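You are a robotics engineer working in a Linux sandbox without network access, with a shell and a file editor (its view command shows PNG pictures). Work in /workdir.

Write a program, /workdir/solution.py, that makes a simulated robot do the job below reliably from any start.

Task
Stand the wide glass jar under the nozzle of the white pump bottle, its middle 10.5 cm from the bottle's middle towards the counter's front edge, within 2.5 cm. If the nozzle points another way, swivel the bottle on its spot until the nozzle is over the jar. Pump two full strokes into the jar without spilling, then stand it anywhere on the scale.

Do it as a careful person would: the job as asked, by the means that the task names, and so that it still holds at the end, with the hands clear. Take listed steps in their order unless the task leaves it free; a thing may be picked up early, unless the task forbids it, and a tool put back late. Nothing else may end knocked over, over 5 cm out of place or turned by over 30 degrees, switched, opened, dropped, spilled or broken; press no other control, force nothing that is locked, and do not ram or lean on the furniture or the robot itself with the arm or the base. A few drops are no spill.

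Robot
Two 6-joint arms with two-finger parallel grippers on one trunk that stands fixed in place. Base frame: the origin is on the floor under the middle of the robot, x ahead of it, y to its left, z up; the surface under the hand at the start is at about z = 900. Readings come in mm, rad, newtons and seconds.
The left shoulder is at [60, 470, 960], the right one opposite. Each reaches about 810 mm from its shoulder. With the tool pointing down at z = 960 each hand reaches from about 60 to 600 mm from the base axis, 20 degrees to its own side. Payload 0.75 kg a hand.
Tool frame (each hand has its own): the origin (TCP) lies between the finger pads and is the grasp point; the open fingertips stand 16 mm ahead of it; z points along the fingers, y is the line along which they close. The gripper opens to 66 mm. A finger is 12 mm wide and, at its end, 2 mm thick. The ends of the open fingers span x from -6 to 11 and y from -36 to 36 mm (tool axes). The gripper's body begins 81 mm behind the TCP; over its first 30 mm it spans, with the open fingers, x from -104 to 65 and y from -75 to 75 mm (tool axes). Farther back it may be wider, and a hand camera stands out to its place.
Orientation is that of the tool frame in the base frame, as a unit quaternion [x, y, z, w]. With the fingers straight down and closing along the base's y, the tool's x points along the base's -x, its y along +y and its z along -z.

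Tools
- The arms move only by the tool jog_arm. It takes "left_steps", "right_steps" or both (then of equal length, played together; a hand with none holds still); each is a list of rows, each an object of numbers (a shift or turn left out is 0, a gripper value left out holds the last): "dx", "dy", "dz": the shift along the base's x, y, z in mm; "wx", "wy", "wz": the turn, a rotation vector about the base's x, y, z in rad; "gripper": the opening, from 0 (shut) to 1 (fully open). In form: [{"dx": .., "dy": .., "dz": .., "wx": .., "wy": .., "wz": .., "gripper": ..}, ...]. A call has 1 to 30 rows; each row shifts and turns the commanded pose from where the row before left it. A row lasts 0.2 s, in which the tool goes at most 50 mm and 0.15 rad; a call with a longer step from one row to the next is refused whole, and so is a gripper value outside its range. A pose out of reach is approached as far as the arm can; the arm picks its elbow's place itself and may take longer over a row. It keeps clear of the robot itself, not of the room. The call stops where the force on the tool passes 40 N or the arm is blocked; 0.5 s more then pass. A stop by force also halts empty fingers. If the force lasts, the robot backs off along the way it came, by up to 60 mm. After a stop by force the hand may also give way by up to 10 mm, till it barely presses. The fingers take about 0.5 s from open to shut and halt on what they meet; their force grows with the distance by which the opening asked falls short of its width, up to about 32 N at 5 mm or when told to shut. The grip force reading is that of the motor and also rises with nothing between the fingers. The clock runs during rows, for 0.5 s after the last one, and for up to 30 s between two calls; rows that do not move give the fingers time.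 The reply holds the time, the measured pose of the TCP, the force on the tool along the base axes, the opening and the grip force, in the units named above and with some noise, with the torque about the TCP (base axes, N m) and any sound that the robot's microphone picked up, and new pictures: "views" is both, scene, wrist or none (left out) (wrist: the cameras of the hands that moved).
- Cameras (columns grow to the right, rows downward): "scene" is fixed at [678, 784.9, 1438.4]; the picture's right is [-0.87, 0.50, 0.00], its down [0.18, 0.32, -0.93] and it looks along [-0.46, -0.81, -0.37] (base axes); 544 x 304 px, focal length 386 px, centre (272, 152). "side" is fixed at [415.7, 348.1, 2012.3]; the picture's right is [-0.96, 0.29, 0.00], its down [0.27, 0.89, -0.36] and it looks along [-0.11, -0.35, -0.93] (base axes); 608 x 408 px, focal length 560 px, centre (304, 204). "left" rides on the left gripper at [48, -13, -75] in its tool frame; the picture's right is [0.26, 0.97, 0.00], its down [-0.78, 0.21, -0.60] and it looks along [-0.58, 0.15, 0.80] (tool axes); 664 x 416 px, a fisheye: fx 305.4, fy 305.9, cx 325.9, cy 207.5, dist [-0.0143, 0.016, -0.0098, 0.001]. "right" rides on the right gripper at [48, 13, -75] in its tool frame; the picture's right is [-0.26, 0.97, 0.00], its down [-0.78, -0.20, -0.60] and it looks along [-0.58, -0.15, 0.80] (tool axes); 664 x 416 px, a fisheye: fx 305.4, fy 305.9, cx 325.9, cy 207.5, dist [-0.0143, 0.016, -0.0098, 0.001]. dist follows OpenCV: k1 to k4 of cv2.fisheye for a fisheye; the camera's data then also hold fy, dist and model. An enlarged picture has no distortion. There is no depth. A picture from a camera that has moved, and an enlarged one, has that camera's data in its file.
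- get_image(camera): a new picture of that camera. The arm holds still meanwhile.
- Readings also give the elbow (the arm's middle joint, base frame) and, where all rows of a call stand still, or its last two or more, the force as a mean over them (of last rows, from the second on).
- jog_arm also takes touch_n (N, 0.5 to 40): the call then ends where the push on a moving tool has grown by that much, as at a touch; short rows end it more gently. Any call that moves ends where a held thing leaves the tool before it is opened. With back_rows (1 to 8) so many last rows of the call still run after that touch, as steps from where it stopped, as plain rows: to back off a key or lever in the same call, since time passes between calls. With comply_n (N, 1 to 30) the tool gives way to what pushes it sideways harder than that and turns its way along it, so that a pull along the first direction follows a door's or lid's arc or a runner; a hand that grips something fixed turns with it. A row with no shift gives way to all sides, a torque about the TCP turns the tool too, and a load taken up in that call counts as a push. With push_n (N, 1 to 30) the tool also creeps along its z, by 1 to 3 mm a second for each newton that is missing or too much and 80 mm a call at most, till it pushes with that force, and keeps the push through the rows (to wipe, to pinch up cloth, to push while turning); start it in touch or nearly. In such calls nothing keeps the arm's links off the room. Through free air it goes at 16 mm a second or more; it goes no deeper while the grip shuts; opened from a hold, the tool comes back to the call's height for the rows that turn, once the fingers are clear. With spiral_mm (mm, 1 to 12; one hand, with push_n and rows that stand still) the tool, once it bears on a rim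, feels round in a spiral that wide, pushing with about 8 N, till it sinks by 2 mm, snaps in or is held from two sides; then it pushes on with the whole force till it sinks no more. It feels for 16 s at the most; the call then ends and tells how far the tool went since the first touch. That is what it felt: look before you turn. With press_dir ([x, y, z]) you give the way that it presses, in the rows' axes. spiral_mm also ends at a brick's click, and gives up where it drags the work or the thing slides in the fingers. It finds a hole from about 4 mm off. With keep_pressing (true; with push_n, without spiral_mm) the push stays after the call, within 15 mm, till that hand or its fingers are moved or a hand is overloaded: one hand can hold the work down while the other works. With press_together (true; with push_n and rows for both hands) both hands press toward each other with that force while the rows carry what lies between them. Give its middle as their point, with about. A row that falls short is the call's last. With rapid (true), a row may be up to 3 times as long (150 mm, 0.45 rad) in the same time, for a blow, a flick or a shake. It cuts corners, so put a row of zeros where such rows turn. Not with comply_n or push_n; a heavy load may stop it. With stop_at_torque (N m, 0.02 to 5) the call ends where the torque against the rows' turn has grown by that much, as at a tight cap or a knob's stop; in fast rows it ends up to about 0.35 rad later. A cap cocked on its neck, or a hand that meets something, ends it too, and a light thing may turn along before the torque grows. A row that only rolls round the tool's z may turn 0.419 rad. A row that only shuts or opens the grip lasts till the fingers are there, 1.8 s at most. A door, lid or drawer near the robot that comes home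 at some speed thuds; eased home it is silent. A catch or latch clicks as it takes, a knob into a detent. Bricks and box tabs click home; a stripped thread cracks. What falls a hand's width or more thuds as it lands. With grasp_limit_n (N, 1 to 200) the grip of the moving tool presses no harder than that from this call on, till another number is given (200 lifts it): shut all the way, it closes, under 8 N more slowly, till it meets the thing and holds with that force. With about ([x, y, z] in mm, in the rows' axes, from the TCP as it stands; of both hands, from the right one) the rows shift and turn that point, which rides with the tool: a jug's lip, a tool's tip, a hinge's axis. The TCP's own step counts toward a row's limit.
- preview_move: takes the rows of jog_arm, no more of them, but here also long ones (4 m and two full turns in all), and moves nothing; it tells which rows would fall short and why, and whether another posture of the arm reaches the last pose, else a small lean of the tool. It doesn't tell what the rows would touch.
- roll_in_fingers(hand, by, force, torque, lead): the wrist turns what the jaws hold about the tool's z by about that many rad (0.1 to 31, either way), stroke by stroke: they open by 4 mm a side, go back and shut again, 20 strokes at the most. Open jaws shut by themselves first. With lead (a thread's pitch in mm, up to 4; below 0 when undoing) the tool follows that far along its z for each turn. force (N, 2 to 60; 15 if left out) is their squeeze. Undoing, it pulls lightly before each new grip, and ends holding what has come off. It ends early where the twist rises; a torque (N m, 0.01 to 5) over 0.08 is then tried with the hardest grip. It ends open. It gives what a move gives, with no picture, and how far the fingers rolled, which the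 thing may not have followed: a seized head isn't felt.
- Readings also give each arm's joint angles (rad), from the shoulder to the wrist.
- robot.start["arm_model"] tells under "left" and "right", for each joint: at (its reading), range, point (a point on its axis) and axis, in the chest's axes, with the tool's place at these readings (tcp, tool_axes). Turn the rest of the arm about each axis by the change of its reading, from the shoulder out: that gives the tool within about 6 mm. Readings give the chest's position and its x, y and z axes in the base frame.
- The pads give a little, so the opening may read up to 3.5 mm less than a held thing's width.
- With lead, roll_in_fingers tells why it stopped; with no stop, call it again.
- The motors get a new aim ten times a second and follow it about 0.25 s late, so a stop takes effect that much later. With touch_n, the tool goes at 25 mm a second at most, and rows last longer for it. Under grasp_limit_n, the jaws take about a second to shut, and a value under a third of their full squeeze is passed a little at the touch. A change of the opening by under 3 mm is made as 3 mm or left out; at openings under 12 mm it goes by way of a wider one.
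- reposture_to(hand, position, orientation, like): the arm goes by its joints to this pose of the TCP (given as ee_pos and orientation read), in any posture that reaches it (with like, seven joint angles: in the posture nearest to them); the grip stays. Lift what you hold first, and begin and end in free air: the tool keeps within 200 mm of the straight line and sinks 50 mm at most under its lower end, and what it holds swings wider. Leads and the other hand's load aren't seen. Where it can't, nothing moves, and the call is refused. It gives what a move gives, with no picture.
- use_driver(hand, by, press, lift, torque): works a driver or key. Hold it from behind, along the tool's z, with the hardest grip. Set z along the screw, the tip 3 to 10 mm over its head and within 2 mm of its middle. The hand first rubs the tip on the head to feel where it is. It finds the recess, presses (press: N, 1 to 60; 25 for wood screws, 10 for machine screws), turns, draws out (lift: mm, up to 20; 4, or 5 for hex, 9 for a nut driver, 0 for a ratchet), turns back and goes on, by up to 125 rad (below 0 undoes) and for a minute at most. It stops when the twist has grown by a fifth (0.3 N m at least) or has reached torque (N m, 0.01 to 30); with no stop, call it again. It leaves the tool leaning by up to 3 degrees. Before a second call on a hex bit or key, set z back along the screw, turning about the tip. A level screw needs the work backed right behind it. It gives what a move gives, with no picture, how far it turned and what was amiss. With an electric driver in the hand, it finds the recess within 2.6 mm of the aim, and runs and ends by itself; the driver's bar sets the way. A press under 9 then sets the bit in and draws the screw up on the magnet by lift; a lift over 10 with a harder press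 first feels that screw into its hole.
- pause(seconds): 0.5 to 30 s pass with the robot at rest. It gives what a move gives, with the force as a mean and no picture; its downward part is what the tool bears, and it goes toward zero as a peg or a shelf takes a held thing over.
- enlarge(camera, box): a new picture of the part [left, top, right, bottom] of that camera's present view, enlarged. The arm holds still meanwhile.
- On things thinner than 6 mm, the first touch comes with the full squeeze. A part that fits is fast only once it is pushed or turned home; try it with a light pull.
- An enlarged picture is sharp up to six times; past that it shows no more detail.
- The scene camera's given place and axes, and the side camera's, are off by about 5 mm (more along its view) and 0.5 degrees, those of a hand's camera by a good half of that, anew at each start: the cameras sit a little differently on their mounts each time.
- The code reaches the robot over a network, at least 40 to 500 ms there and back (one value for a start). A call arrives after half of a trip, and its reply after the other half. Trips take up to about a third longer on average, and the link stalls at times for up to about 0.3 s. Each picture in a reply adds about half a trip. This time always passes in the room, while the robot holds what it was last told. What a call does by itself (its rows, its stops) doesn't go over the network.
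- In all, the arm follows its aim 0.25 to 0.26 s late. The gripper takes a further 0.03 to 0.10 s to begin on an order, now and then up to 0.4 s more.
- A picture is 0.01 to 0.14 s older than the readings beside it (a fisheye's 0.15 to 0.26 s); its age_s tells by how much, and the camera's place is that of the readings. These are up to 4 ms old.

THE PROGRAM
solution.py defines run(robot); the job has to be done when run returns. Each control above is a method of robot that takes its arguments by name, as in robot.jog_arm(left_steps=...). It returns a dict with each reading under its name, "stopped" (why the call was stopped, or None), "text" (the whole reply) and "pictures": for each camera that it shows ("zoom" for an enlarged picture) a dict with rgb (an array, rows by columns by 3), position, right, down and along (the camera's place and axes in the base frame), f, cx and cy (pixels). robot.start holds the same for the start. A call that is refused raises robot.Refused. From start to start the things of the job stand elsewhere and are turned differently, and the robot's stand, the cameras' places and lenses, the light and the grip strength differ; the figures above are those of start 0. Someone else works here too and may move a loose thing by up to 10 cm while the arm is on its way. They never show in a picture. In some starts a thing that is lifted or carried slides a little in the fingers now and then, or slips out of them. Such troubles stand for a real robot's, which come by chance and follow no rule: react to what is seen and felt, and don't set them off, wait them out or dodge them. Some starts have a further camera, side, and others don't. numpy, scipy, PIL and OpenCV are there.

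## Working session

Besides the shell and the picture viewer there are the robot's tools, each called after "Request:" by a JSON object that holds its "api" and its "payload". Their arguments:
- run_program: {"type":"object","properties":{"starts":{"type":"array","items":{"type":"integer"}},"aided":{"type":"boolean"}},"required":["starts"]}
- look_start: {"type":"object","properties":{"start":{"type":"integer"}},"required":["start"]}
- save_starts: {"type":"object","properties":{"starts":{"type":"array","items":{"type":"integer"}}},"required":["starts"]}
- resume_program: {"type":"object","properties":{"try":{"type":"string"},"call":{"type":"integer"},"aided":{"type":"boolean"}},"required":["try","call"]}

Start 0 reads:
time: 0.0
left_ee_pos: [300.4, 469.8, 1158.0]
left_orientation: [-0.001, 1.0, 0.001, -0.003]
left_contact_force: [-0.5, -0.4, -0.5]
left_ft_torque: [0.01, -0.07, -0.03]
left_width: 65.9
left_finger_force: 0.1
left_joint angles: [0.002, -0.335, 0.0, 1.585, -0.002, 1.901, 0.003]
left_elbow: [16.9, 469.9, 1263.1]
right_ee_pos: [300.3, -470.3, 1158.7]
right_orientation: [0.002, 1.0, 0.001, -0.003]
right_contact_force: [-0.8, 0.3, -0.6]
right_ft_torque: [-0.01, -0.01, 0.0]
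right_width: 65.9
right_finger_force: 0.1
right_joint angles: [-0.002, -0.337, 0.0, 1.585, 0.002, 1.901, 0.002]
right_elbow: [17.2, -469.9, 1262.9]
chest position: [-0.2, 0.2, 959.9]
chest axes: [[1.0, 0.0, 0.0], [0.0, 1.0, 0.0], [0.0, 0.0, 1.0]]
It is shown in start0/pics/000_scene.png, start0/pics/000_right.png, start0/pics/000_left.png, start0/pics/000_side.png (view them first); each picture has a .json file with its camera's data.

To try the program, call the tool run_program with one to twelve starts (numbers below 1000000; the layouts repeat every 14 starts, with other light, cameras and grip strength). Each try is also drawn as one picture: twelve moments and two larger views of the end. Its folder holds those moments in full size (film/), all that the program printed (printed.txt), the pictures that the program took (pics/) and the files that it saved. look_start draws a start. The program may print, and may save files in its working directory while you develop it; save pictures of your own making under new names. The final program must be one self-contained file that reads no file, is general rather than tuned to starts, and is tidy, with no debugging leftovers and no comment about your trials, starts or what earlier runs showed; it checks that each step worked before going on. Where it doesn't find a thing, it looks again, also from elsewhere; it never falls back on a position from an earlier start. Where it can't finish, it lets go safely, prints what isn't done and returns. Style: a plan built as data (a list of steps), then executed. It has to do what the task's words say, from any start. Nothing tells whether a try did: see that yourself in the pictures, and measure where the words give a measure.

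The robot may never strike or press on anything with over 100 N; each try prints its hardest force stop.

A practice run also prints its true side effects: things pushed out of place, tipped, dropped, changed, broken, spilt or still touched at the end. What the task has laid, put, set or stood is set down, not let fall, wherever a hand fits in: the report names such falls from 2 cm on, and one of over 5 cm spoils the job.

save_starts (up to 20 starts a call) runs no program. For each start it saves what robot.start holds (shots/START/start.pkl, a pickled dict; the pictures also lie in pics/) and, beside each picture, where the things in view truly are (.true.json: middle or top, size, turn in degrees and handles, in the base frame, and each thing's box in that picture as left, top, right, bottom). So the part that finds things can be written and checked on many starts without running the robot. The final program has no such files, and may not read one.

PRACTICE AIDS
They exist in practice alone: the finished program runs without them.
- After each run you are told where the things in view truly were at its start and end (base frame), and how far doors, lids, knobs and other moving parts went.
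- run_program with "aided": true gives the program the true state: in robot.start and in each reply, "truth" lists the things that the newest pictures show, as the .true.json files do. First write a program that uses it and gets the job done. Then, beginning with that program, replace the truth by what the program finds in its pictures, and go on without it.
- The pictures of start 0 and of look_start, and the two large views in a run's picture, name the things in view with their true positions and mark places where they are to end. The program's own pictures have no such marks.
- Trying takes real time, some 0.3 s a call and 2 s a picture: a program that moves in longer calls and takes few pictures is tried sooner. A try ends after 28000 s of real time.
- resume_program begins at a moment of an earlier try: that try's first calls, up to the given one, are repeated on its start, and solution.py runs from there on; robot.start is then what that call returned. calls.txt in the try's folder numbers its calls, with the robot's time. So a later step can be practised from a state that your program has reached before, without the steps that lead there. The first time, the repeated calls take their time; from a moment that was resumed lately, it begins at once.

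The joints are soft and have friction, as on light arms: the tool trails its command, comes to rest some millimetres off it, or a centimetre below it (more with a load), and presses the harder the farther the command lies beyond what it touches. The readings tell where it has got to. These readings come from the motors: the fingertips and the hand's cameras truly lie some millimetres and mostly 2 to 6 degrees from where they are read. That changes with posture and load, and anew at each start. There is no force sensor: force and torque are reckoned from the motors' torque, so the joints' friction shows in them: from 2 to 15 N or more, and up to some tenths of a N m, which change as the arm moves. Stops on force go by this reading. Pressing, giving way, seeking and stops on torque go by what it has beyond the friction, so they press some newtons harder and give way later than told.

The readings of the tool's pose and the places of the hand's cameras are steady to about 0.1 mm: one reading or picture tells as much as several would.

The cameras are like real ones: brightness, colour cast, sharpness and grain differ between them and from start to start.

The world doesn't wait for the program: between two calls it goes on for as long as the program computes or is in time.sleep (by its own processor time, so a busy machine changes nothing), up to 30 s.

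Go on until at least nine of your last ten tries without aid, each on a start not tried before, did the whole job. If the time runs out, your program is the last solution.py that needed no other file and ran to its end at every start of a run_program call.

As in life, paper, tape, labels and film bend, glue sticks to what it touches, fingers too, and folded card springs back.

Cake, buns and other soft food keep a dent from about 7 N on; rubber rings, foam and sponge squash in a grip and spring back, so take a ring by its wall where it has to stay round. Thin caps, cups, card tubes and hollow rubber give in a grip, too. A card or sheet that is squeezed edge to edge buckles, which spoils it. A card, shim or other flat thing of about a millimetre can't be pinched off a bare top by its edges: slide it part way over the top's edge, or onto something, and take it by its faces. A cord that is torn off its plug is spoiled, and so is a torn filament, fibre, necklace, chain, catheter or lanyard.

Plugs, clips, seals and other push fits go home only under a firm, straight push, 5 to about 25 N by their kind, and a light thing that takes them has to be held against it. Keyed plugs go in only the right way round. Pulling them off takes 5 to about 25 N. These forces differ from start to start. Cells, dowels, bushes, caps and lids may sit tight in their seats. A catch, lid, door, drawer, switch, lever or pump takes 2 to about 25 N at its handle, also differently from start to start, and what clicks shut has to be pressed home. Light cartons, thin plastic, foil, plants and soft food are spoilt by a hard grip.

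```bash
cd /workdir; ls -laR . | head -50; cat start0/pics/*.json; nproc; free -g; python3 -V; python3 -c "import cv2, scipy, numpy; print(cv2.__version__, scipy.__version__, numpy.__version__)"; pip list 2>/dev/null
```

```text
.:
total 16
drwxr-xr-x  4 agent agent 4096 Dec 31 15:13 .
drwxr-xr-x 22 root  root  4096 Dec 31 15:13 ..
drwxr-xr-x  2 agent agent 4096 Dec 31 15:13 pics
drwxr-xr-x  3 agent agent 4096 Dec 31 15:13 start0

./pics:
total 8
drwxr-xr-x 2 agent agent 4096 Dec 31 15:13 .
drwxr-xr-x 4 agent agent 4096 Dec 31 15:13 ..

./start0:
total 12
drwxr-xr-x 3 agent agent 4096 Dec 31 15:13 .
drwxr-xr-x 4 agent agent 4096 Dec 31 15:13 ..
drwxr-xr-x 2 agent agent 4096 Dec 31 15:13 pics

./start0/pics:
total 1276
drwxr-xr-x 2 agent agent   4096 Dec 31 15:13 .
drwxr-xr-x 3 agent agent   4096 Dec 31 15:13 ..
-rw-r--r-- 1 agent agent    271 Jan  1  1970 000_left.json
-rw-r--r-- 1 agent agent 312099 Jan  1  1970 000_left.png
-rw-r--r-- 1 agent agent    273 Jan  1  1970 000_right.json
-rw-r--r-- 1 agent agent 370447 Jan  1  1970 000_right.png
-rw-r--r-- 1 agent agent    194 Jan  1  1970 000_scene.json
-rw-r--r-- 1 agent agent 253824 Jan  1  1970 000_scene.png
-rw-r--r-- 1 agent agent    196 Jan  1  1970 000_side.json
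-rw-r--r-- 1 agent agent 339553 Jan  1  1970 000_side.png
{"position": [253.2, 456.0, 1233.8], "right": [-0.2591, 0.9659, 0.0022], "down": [0.7782, 0.2074, 0.5928], "along": [0.5721, 0.1554, -0.8054], "f": 305.4, "cx": 325.9, "cy": 207.5, "fy": 305.9, "dist": [-0.0143, 0.016, -0.0098, 0.001], "model": "fisheye", "age_s": 0.215}{"position": [253.4, -458.2, 1232.9], "right": [0.2574, 0.9664, 0.0004], "down": [0.7768, -0.2072, 0.5947], "along": [0.5748, -0.1527, -0.8039], "f": 305.4, "cx": 325.9, "cy": 207.5, "fy": 305.9, "dist": [-0.0143, 0.016, -0.0098, 0.001], "model": "fisheye", "age_s": 0.235}{"position": [678.0, 784.9, 1438.4], "right": [-0.867, 0.4984, 0.0], "down": [0.1824, 0.3173, -0.9306], "along": [-0.4638, -0.8068, -0.366], "f": 386.1, "cx": 272.0, "cy": 152.0, "age_s": 0.055}{"position": [415.7, 348.1, 2012.3], "right": [-0.9566, 0.2913, 0.0], "down": [0.2716, 0.8922, -0.3609], "along": [-0.1051, -0.3453, -0.9326], "f": 560.5, "cx": 304.0, "cy": 204.0, "age_s": 0.087}2
               total        used        free      shared  buff/cache   available
Mem:               3           0           3           0           0           3
Swap:              0           0           0
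Python 3.13.15
4.12.0 1.16.1 2.3.5
```

View /workdir/start0/pics/000_scene.png

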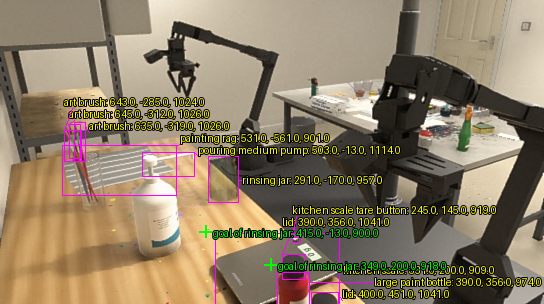

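View /workdir/start0/pics/000_side.png

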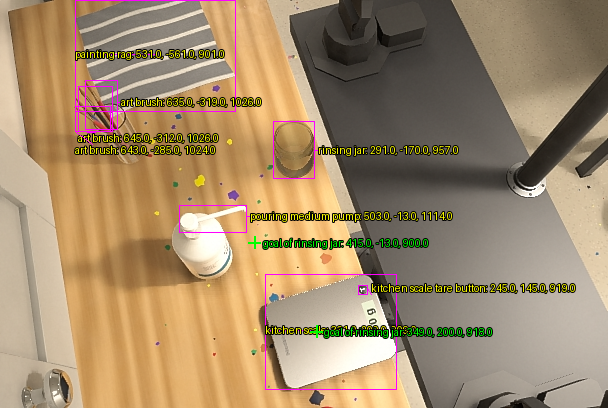

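View /workdir/start0/pics/000_left.png

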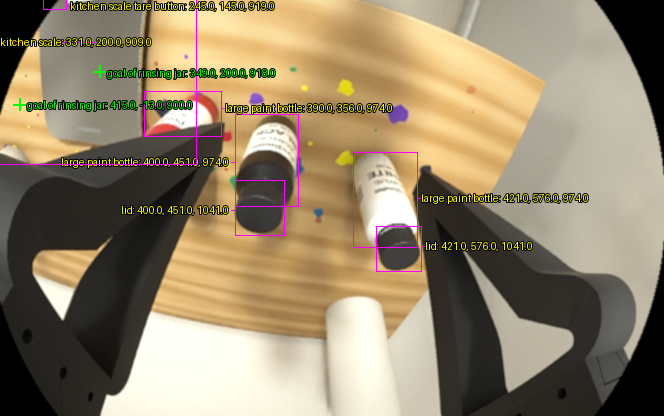

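View /workdir/start0/pics/000_right.png

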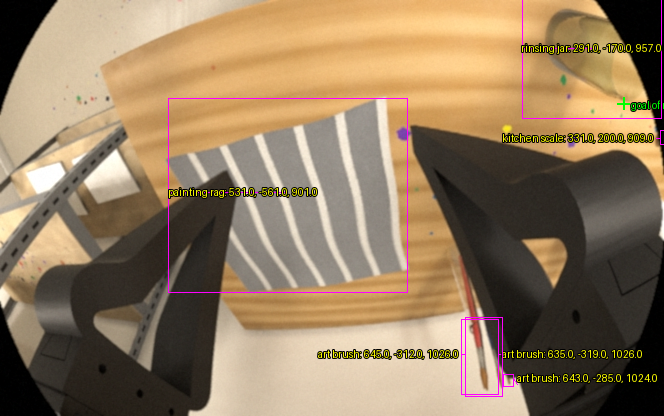

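Request:
{"api": "save_starts", "payload": {"starts": [0,1,2,3,4,5,6,7,8,9,10,11,12,13,14,15,16,17,18,19]}}

```text
shots/0: start.pkl, pics/000_scene.true.json, pics/000_right.true.json, pics/000_left.true.json, pics/000_side.true.json
shots/1: start.pkl, pics/000_scene.true.json, pics/000_right.true.json, pics/000_left.true.json, pics/000_side.true.json
shots/2: start.pkl, pics/000_scene.true.json, pics/000_right.true.json, pics/000_left.true.json, pics/000_side.true.json
shots/3: start.pkl, pics/000_scene.true.json, pics/000_right.true.json, pics/000_left.true.json, pics/000_side.true.json
shots/4: start.pkl, pics/000_scene.true.json, pics/000_right.true.json, pics/000_left.true.json, pics/000_side.true.json
shots/5: start.pkl, pics/000_scene.true.json, pics/000_right.true.json, pics/000_left.true.json, pics/000_side.true.json
shots/6: start.pkl, pics/000_scene.true.json, pics/000_right.true.json, pics/000_left.true.json, pics/000_side.true.json
shots/7: start.pkl, pics/000_scene.true.json, pics/000_right.true.json, pics/000_left.true.json, pics/000_side.true.json
shots/8: start.pkl, pics/000_scene.true.json, pics/000_right.true.json, pics/000_left.true.json, pics/000_side.true.json
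shots/9: start.pkl, pics/000_scene.true.json, pics/000_right.true.json, pics/000_left.true.json, pics/000_side.true.json
shots/10: start.pkl, pics/000_scene.true.json, pics/000_right.true.json, pics/000_left.true.json, pics/000_side.true.json
shots/11: start.pkl, pics/000_scene.true.json, pics/000_right.true.json, pics/000_left.true.json, pics/000_side.true.json
shots/12: start.pkl, pics/000_scene.true.json, pics/000_right.true.json, pics/000_left.true.json, pics/000_side.true.json
shots/13: start.pkl, pics/000_scene.true.json, pics/000_right.true.json, pics/000_left.true.json, pics/000_side.true.json
shots/14: start.pkl, pics/000_scene.true.json, pics/000_right.true.json, pics/000_left.true.json, pics/000_side.true.json
shots/15: start.pkl, pics/000_scene.true.json, pics/000_right.true.json, pics/000_left.true.json, pics/000_side.true.json
shots/16: start.pkl, pics/000_scene.true.json, pics/000_right.true.json, pics/000_left.true.json, pics/000_side.true.json
shots/17: start.pkl, pics/000_scene.true.json, pics/000_right.true.json, pics/000_left.true.json, pics/000_side.true.json
shots/18: start.pkl, pics/000_scene.true.json, pics/000_right.true.json, pics/000_left.true.json, pics/000_side.true.json
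shots/19: start.pkl, pics/000_scene.true.json, pics/000_right.true.json, pics/000_left.true.json, pics/000_side.true.json
```

```bash
cd /workdir; ls shots/0 shots/0/pics; for c in scene side left right; do echo $c; cat shots/0/pics/000_$c.true.json; echo; done; python3 -c "
import pickle
d=pickle.load(open('shots/0/start.pkl','rb'))
for k,v in d.items():
    if k=='pictures':
        for c,p in v.items(): print(c,{a:(b if a!='rgb' else b.shape) for a,b in p.items()})
    else: print(k,':',v)
"
```

```text
shots/0:
pics
start.pkl

shots/0/pics:
000_left.json
000_left.png
000_left.true.json
000_right.json
000_right.png
000_right.true.json
000_scene.json
000_scene.png
000_scene.true.json
000_side.json
000_side.png
000_side.true.json
scene
{"time_s": 0.0, "things": [{"name": "rinsing jar", "centre": [291.0, -170.0, 957.0], "size": [84.0, 84.0, 115.0], "yaw": -90.0, "tilt": 0, "foot_top_z": [900.0, 1015.0], "box": [208, 156, 238, 202]}, {"name": "supply counter", "top": [490.0, 0.0, 900.0], "size": [1460.0, 460.0], "yaw": -90.0}, {"name": "pouring medium pump", "centre": [503.0, -13.0, 1114.0], "handles": [[520.0, -13.0, 1126.0]], "moves": "slides", "axis": [0.0, 0.0, -1.0], "now": -0.0, "shut_open": [0.0, 20.0], "box": [142, 152, 194, 176]}, {"name": "kitchen scale pan", "top": [349.0, 200.0, 918.0], "size": [146.0, 140.0], "yaw": -90.0}, {"name": "lid", "centre": [400.0, 451.0, 1041.0], "size": [36.0, 36.0, 21.0], "yaw": -98.0, "tilt": 0, "foot_top_z": [1030.0, 1051.0], "box": [311, 292, 338, 304]}, {"name": "lid", "centre": [390.0, 356.0, 1041.0], "size": [36.0, 36.0, 21.0], "yaw": -67.0, "tilt": 0, "foot_top_z": [1030.0, 1051.0], "box": [282, 254, 305, 279]}, {"name": "lid", "centre": [421.0, 576.0, 1041.0], "size": [36.0, 36.0, 21.0], "yaw": -94.0, "tilt": 0, "foot_top_z":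 [1030.0, 1051.0]}, {"name": "large paint bottle", "centre": [400.0, 451.0, 974.0], "size": [51.0, 51.0, 148.0], "yaw": -98.0, "tilt": 0, "foot_top_z": [900.0, 1048.0]}, {"name": "large paint bottle", "centre": [390.0, 356.0, 974.0], "size": [51.0, 51.0, 148.0], "yaw": -67.0, "tilt": 0, "foot_top_z": [900.0, 1048.0], "box": [277, 272, 309, 304]}, {"name": "large paint bottle", "centre": [421.0, 576.0, 974.0], "size": [51.0, 51.0, 148.0], "yaw": -94.0, "tilt": 0, "foot_top_z": [900.0, 1048.0]}, {"name": "painting rag", "centre": [531.0, -561.0, 901.0], "corners": [[692.0, -697.0, 901.0], [663.0, -396.0, 901.0], [360.0, -419.0, 902.0], [389.0, -721.0, 902.0]], "top_z": 902.0, "own_corners": [[360.0, -419.0, 902.0], [389.0, -721.0, 902.0], [692.0, -697.0, 901.0], [663.0, -396.0, 901.0]], "lies_open": 1.0, "box": [62, 145, 176, 195]}, {"name": "kitchen scale", "centre": [331.0, 200.0, 909.0], "size": [170.0, 220.0, 18.0], "yaw": -90.0, "tilt": 0, "foot_top_z": [900.0, 918.0], "box": [215, 233, 339, 304]}, {"name": "art brush", "centre": [635.0, -319.0, 1026.0], "size": [225.0, 9.0, 10.0], "yaw": -72.0, "tilt": 84, "foot_top_z": [914.0, 1139.0], "box": [74, 122, 85, 161]}, {"name": "art brush", "centre": [645.0, -312.0, 1026.0], "size": [225.0, 9.0, 10.0], "yaw": -40.0, "tilt": 87, "foot_top_z": [914.0, 1139.0], "box": [69, 124, 80, 158]}, {"name": "kitchen scale tare button", "centre": [245.0, 145.0, 919.0], "handles": [[245.0, 145.0, 921.0]], "moves": "slides", "axis": [0.0, 0.0, -1.0], "now": -0.0, "shut_open": [0.0, 2.0], "box": [292, 237, 300, 242]}, {"name": "art brush", "centre": [643.0, -285.0, 1024.0], "size": [225.0, 9.0, 10.0], "yaw": 5.0, "tilt": 95, "foot_top_z": [913.0, 1136.0], "box": [64, 130, 81, 161]}]}
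side
{"time_s": 0.0, "things": [{"name": "rinsing jar", "centre": [291.0, -170.0, 957.0], "size": [84.0, 84.0, 115.0], "yaw": -90.0, "tilt": 0, "foot_top_z": [900.0, 1015.0], "box": [273, 121, 314, 178]}, {"name": "supply counter", "top": [490.0, 0.0, 900.0], "size": [1460.0, 460.0], "yaw": -90.0}, {"name": "pouring medium pump", "centre": [503.0, -13.0, 1114.0], "handles": [[520.0, -13.0, 1126.0]], "moves": "slides", "axis": [0.0, 0.0, -1.0], "now": -0.0, "shut_open": [0.0, 20.0], "box": [179, 205, 246, 232]}, {"name": "kitchen scale pan", "top": [349.0, 200.0, 918.0], "size": [146.0, 140.0], "yaw": -90.0}, {"name": "lid", "centre": [400.0, 451.0, 1041.0], "size": [36.0, 36.0, 21.0], "yaw": -98.0, "tilt": 0, "foot_top_z": [1030.0, 1051.0]}, {"name": "lid", "centre": [390.0, 356.0, 1041.0], "size": [36.0, 36.0, 21.0], "yaw": -67.0, "tilt": 0, "foot_top_z": [1030.0, 1051.0]}, {"name": "lid", "centre": [421.0, 576.0, 1041.0], "size": [36.0, 36.0, 21.0], "yaw": -94.0, "tilt": 0, "foot_top_z": [1030.0, 1051.0]}, {"name": "large paint bottle", "centre": [400.0, 451.0, 974.0], "size": [51.0, 51.0, 148.0], "yaw": -98.0, "tilt": 0, "foot_top_z": [900.0, 1048.0]}, {"name": "large paint bottle", "centre": [390.0, 356.0, 974.0], "size": [51.0, 51.0, 148.0], "yaw": -67.0, "tilt": 0, "foot_top_z": [900.0, 1048.0]}, {"name": "large paint bottle", "centre": [421.0, 576.0, 974.0], "size": [51.0, 51.0, 148.0], "yaw": -94.0, "tilt": 0, "foot_top_z": [900.0, 1048.0]}, {"name": "painting rag", "centre": [531.0, -561.0, 901.0], "corners": [[692.0, -697.0, 901.0], [663.0, -396.0, 901.0], [360.0, -419.0, 902.0], [389.0, -721.0, 902.0]], "top_z": 902.0, "own_corners": [[360.0, -419.0, 902.0], [389.0, -721.0, 902.0], [692.0, -697.0, 901.0], [663.0, -396.0, 901.0]], "lies_open": 1.0, "box": [75,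 0, 235, 111]}, {"name": "kitchen scale", "centre": [331.0, 200.0, 909.0], "size": [170.0, 220.0, 18.0], "yaw": -90.0, "tilt": 0, "foot_top_z": [900.0, 918.0], "box": [265, 274, 396, 389]}, {"name": "art brush", "centre": [635.0, -319.0, 1026.0], "size": [225.0, 9.0, 10.0], "yaw": -72.0, "tilt": 84, "foot_top_z": [914.0, 1139.0], "box": [85, 80, 117, 129]}, {"name": "art brush", "centre": [645.0, -312.0, 1026.0], "size": [225.0, 9.0, 10.0], "yaw": -40.0, "tilt": 87, "foot_top_z": [914.0, 1139.0], "box": [78, 86, 112, 131]}, {"name": "kitchen scale tare button", "centre": [245.0, 145.0, 919.0], "handles": [[245.0, 145.0, 921.0]], "moves": "slides", "axis": [0.0, 0.0, -1.0], "now": -0.0, "shut_open": [0.0, 2.0], "box": [358, 285, 367, 294]}, {"name": "art brush", "centre": [643.0, -285.0, 1024.0], "size": [225.0, 9.0, 10.0], "yaw": 5.0, "tilt": 95, "foot_top_z": [913.0, 1136.0], "box": [75, 106, 110, 131]}]}
left
{"time_s": 0.0, "things": [{"name": "rinsing jar", "centre": [291.0, -170.0, 957.0], "size": [84.0, 84.0, 115.0], "yaw": -90.0, "tilt": 0, "foot_top_z": [900.0, 1015.0]}, {"name": "supply counter", "top": [490.0, 0.0, 900.0], "size": [1460.0, 460.0], "yaw": -90.0}, {"name": "pouring medium pump", "centre": [503.0, -13.0, 1114.0], "handles": [[520.0, -13.0, 1126.0]], "moves": "slides", "axis": [0.0, 0.0, -1.0], "now": -0.0, "shut_open": [0.0, 20.0]}, {"name": "kitchen scale pan", "top": [349.0, 200.0, 918.0], "size": [146.0, 140.0], "yaw": -90.0}, {"name": "lid", "centre": [400.0, 451.0, 1041.0], "size": [36.0, 36.0, 21.0], "yaw": -98.0, "tilt": 0, "foot_top_z": [1030.0, 1051.0], "box": [235, 180, 284, 235]}, {"name": "lid", "centre": [390.0, 356.0, 1041.0], "size": [36.0, 36.0, 21.0], "yaw": -67.0, "tilt": 0, "foot_top_z": [1030.0, 1051.0]}, {"name": "lid", "centre":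 [421.0, 576.0, 1041.0], "size": [36.0, 36.0, 21.0], "yaw": -94.0, "tilt": 0, "foot_top_z": [1030.0, 1051.0], "box": [376, 226, 421, 271]}, {"name": "large paint bottle", "centre": [400.0, 451.0, 974.0], "size": [51.0, 51.0, 148.0], "yaw": -98.0, "tilt": 0, "foot_top_z": [900.0, 1048.0], "box": [235, 114, 298, 206]}, {"name": "large paint bottle", "centre": [390.0, 356.0, 974.0], "size": [51.0, 51.0, 148.0], "yaw": -67.0, "tilt": 0, "foot_top_z": [900.0, 1048.0], "box": [144, 91, 221, 136]}, {"name": "large paint bottle", "centre": [421.0, 576.0, 974.0], "size": [51.0, 51.0, 148.0], "yaw": -94.0, "tilt": 0, "foot_top_z": [900.0, 1048.0], "box": [353, 152, 417, 247]}, {"name": "painting rag", "centre": [531.0, -561.0, 901.0], "corners": [[692.0, -697.0, 901.0], [663.0, -396.0, 901.0], [360.0, -419.0, 902.0], [389.0, -721.0, 902.0]], "top_z": 902.0, "own_corners": [[360.0, -419.0, 902.0], [389.0, -721.0, 902.0], [692.0, -697.0, 901.0], [663.0, -396.0, 901.0]], "lies_open": 1.0}, {"name": "kitchen scale", "centre": [331.0, 200.0, 909.0], "size": [170.0, 220.0, 18.0], "yaw": -90.0, "tilt": 0, "foot_top_z": [900.0, 918.0], "box": [-5, -82, 196, 164]}, {"name": "art brush", "centre": [635.0, -319.0, 1026.0], "size": [225.0, 9.0, 10.0], "yaw": -72.0, "tilt": 84, "foot_top_z": [914.0, 1139.0]}, {"name": "art brush", "centre": [645.0, -312.0, 1026.0], "size": [225.0, 9.0, 10.0], "yaw": -40.0, "tilt": 87, "foot_top_z": [914.0, 1139.0]}, {"name": "kitchen scale tare button", "centre": [245.0, 145.0, 919.0], "handles": [[245.0, 145.0, 921.0]], "moves": "slides", "axis": [0.0, 0.0, -1.0], "now": -0.0, "shut_open": [0.0, 2.0], "box": [43, -18, 66, 9]}, {"name": "art brush", "centre": [643.0, -285.0, 1024.0], "size": [225.0, 9.0, 10.0], "yaw": 5.0, "tilt": 95, "foot_top_z": [913.0, 1136.0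]}]}
right
{"time_s": 0.0, "things": [{"name": "rinsing jar", "centre": [291.0, -170.0, 957.0], "size": [84.0, 84.0, 115.0], "yaw": -90.0, "tilt": 0, "foot_top_z": [900.0, 1015.0], "box": [522, -26, 661, 118]}, {"name": "supply counter", "top": [490.0, 0.0, 900.0], "size": [1460.0, 460.0], "yaw": -90.0}, {"name": "pouring medium pump", "centre": [503.0, -13.0, 1114.0], "handles": [[520.0, -13.0, 1126.0]], "moves": "slides", "axis": [0.0, 0.0, -1.0], "now": -0.0, "shut_open": [0.0, 20.0]}, {"name": "kitchen scale pan", "top": [349.0, 200.0, 918.0], "size": [146.0, 140.0], "yaw": -90.0}, {"name": "lid", "centre": [400.0, 451.0, 1041.0], "size": [36.0, 36.0, 21.0], "yaw": -98.0, "tilt": 0, "foot_top_z": [1030.0, 1051.0]}, {"name": "lid", "centre": [390.0, 356.0, 1041.0], "size": [36.0, 36.0, 21.0], "yaw": -67.0, "tilt": 0, "foot_top_z": [1030.0, 1051.0]}, {"name": "lid", "centre": [421.0, 576.0, 1041.0], "size": [36.0, 36.0, 21.0], "yaw": -94.0, "tilt": 0, "foot_top_z": [1030.0, 1051.0]}, {"name": "large paint bottle", "centre": [400.0, 451.0, 974.0], "size": [51.0, 51.0, 148.0], "yaw": -98.0, "tilt": 0, "foot_top_z": [900.0, 1048.0]}, {"name": "large paint bottle", "centre": [390.0, 356.0, 974.0], "size": [51.0, 51.0, 148.0], "yaw": -67.0, "tilt": 0, "foot_top_z": [900.0, 1048.0]}, {"name": "large paint bottle", "centre": [421.0, 576.0, 974.0], "size": [51.0, 51.0, 148.0], "yaw": -94.0, "tilt": 0, "foot_top_z": [900.0, 1048.0]}, {"name": "painting rag", "centre": [531.0, -561.0, 901.0], "corners": [[692.0, -697.0, 901.0], [663.0, -396.0, 901.0], [360.0, -419.0, 902.0], [389.0, -721.0, 902.0]], "top_z": 902.0, "own_corners": [[360.0, -419.0, 902.0], [389.0, -721.0, 902.0], [692.0, -697.0, 901.0], [663.0, -396.0, 901.0]], "lies_open": 1.0, "box": [168, 98, 407, 292]}, {"name":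 "kitchen scale", "centre": [331.0, 200.0, 909.0], "size": [170.0, 220.0, 18.0], "yaw": -90.0, "tilt": 0, "foot_top_z": [900.0, 918.0], "box": [660, 130, 665, 144]}, {"name": "art brush", "centre": [635.0, -319.0, 1026.0], "size": [225.0, 9.0, 10.0], "yaw": -72.0, "tilt": 84, "foot_top_z": [914.0, 1139.0], "box": [461, 319, 498, 394]}, {"name": "art brush", "centre": [645.0, -312.0, 1026.0], "size": [225.0, 9.0, 10.0], "yaw": -40.0, "tilt": 87, "foot_top_z": [914.0, 1139.0], "box": [465, 317, 502, 396]}, {"name": "kitchen scale tare button", "centre": [245.0, 145.0, 919.0], "handles": [[245.0, 145.0, 921.0]], "moves": "slides", "axis": [0.0, 0.0, -1.0], "now": -0.0, "shut_open": [0.0, 2.0]}, {"name": "art brush", "centre": [643.0, -285.0, 1024.0], "size": [225.0, 9.0, 10.0], "yaw": 5.0, "tilt": 95, "foot_top_z": [913.0, 1136.0], "box": [503, 374, 513, 386]}]}
stopped : None
text : time: 0.0
left_ee_pos: [300.4, 469.8, 1158.0]
left_orientation: [-0.001, 1.0, 0.001, -0.003]
left_contact_force: [-0.5, -0.4, -0.5]
left_ft_torque: [0.01, -0.07, -0.03]
left_width: 65.9
left_finger_force: 0.1
left_joint angles: [0.002, -0.335, 0.0, 1.585, -0.002, 1.901, 0.003]
left_elbow: [16.9, 469.9, 1263.1]
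right_ee_pos: [300.3, -470.3, 1158.7]
right_orientation: [0.002, 1.0, 0.001, -0.003]
right_contact_force: [-0.8, 0.3, -0.6]
right_ft_torque: [-0.01, -0.01, 0.0]
right_width: 65.9
right_finger_force: 0.1
right_joint angles: [-0.002, -0.337, 0.0, 1.585, 0.002, 1.901, 0.002]
right_elbow: [17.2, -469.9, 1262.9]
chest position: [-0.2, 0.2, 959.9]
chest axes: [[1.0, 0.0, 0.0], [0.0, 1.0, 0.0], [0.0, 0.0, 1.0]]
time : 0.0
left_ee_pos : [300.4, 469.8, 1158.0]
left_orientation : [-0.001, 1.0, 0.001, -0.003]
left_contact_force : [-0.5, -0.4, -0.5]
left_ft_torque : [0.01, -0.07, -0.03]
left_width : 65.9
left_finger_force : 0.1
left_joint angles : [0.002, -0.335, 0.0, 1.585, -0.002, 1.901, 0.003]
left_elbow : [16.9, 469.9, 1263.1]
right_ee_pos : [300.3, -470.3, 1158.7]
right_orientation : [0.002, 1.0, 0.001, -0.003]
right_contact_force : [-0.8, 0.3, -0.6]
right_ft_torque : [-0.01, -0.01, 0.0]
right_width : 65.9
right_finger_force : 0.1
right_joint angles : [-0.002, -0.337, 0.0, 1.585, 0.002, 1.901, 0.002]
right_elbow : [17.2, -469.9, 1262.9]
chest position : [-0.2, 0.2, 959.9]
chest axes : [[1.0, 0.0, 0.0], [0.0, 1.0, 0.0], [0.0, 0.0, 1.0]]
scene {'position': array([ 678. ,  784.9, 1438.4]), 'right': array([-0.867 ,  0.4984,  0.    ]), 'down': array([ 0.1824,  0.3173, -0.9306]), 'along': array([-0.4638, -0.8068, -0.366 ]), 'f': 386.1, 'cx': 272.0, 'cy': 152.0, 'age_s': 0.055, 'rgb': (304, 544, 3)}
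right {'position': array([ 253.4, -458.2, 1232.9]), 'right': array([2.574e-01, 9.664e-01, 4.000e-04]), 'down': array([ 0.7768, -0.2072,  0.5947]), 'along': array([ 0.5748, -0.1527, -0.8039]), 'f': 305.4, 'cx': 325.9, 'cy': 207.5, 'fy': 305.9, 'dist': array([-0.0143,  0.016 , -0.0098,  0.001 ]), 'model': 'fisheye', 'age_s': 0.235, 'rgb': (416, 664, 3)}
left {'position': array([ 253.2,  456. , 1233.8]), 'right': array([-0.2591,  0.9659,  0.0022]), 'down': array([0.7782, 0.2074, 0.5928]), 'along': array([ 0.5721,  0.1554, -0.8054]), 'f': 305.4, 'cx': 325.9, 'cy': 207.5, 'fy': 305.9, 'dist': array([-0.0143,  0.016 , -0.0098,  0.001 ]), 'model': 'fisheye', 'age_s': 0.215, 'rgb': (416, 664, 3)}
side {'position': array([ 415.7,  348.1, 2012.3]), 'right': array([-0.9566,  0.2913,  0.    ]), 'down': array([ 0.2716,  0.8922, -0.3609]), 'along': array([-0.1051, -0.3453, -0.9326]), 'f': 560.5, 'cx': 304.0, 'cy': 204.0, 'age_s': 0.087, 'rgb': (408, 608, 3)}
arm_model : {'left': {'at': [0.00209, -0.3358, 0.0, 1.58458, -0.0014, 1.90119, 0.00279], 'range': [[-3.05433, 3.05433], [-1.81514, 1.22173], [0.0, 0.0], [0.03491, 3.10669], [-3.05433, 3.05433], [-1.8326, 2.19911], [-3.05433, 3.05433]], 'point': [[60.0, 470.0, -48.1], [60.0, 470.0, 0.0], [60.0, 470.0, 0.0], [17.4, 470.1, 302.9], [207.1, 469.7, 366.1], [302.0, 469.5, 397.8], [301.1, 469.6, 293.0]], 'axis': [[0.0, 0.0, -1.0], [0.0021, 1.0, 0.0], [0.0, 0.0, 0.0], [0.0021, 1.0, 0.0], [-0.9486, 0.002, -0.3164], [0.0017, 1.0, 0.0013], [0.0085, -0.0013, 1.0]], 'slides': [False, False, False, False, False, False, False], 'tcp': [300.4, 469.7, 198.0], 'tool_axes': [[-1.0, -0.0019, 0.0077], [-0.0019, 1.0, 0.0013], [-0.0077, 0.0013, -1.0]]}, 'right': {'at': [-0.00122, -0.33737, 0.0, 1.58424, 0.00157, 1.90031, 0.00122], 'range': [[-3.05433, 3.05433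], [-1.81514, 1.22173], [0.0, 0.0], [0.03491, 3.10669], [-3.05433, 3.05433], [-1.8326, 2.19911], [-3.05433, 3.05433]], 'point': [[60.0, -470.0, -48.0], [60.0, -470.0, 0.0], [60.0, -470.0, 0.0], [16.9, -469.9, 302.8], [206.5, -470.2, 366.5], [301.3, -470.3, 398.3], [300.7, -470.2, 293.6]], 'axis': [[0.0, 0.0, 1.0], [0.0013, 1.0, 0.0], [0.0, 0.0, 0.0], [0.0013, 1.0, 0.0], [0.9479, -0.0012, 0.3184], [0.0008, 1.0, 0.0015], [-0.0054, 0.0015, -1.0]], 'slides': [False, False, False, False, False, False, False], 'tcp': [300.3, -470.0, 198.6], 'tool_axes': [[-1.0, 0.0028, 0.0046], [0.0028, 1.0, 0.0014], [-0.0046, 0.0015, -1.0]]}}
```

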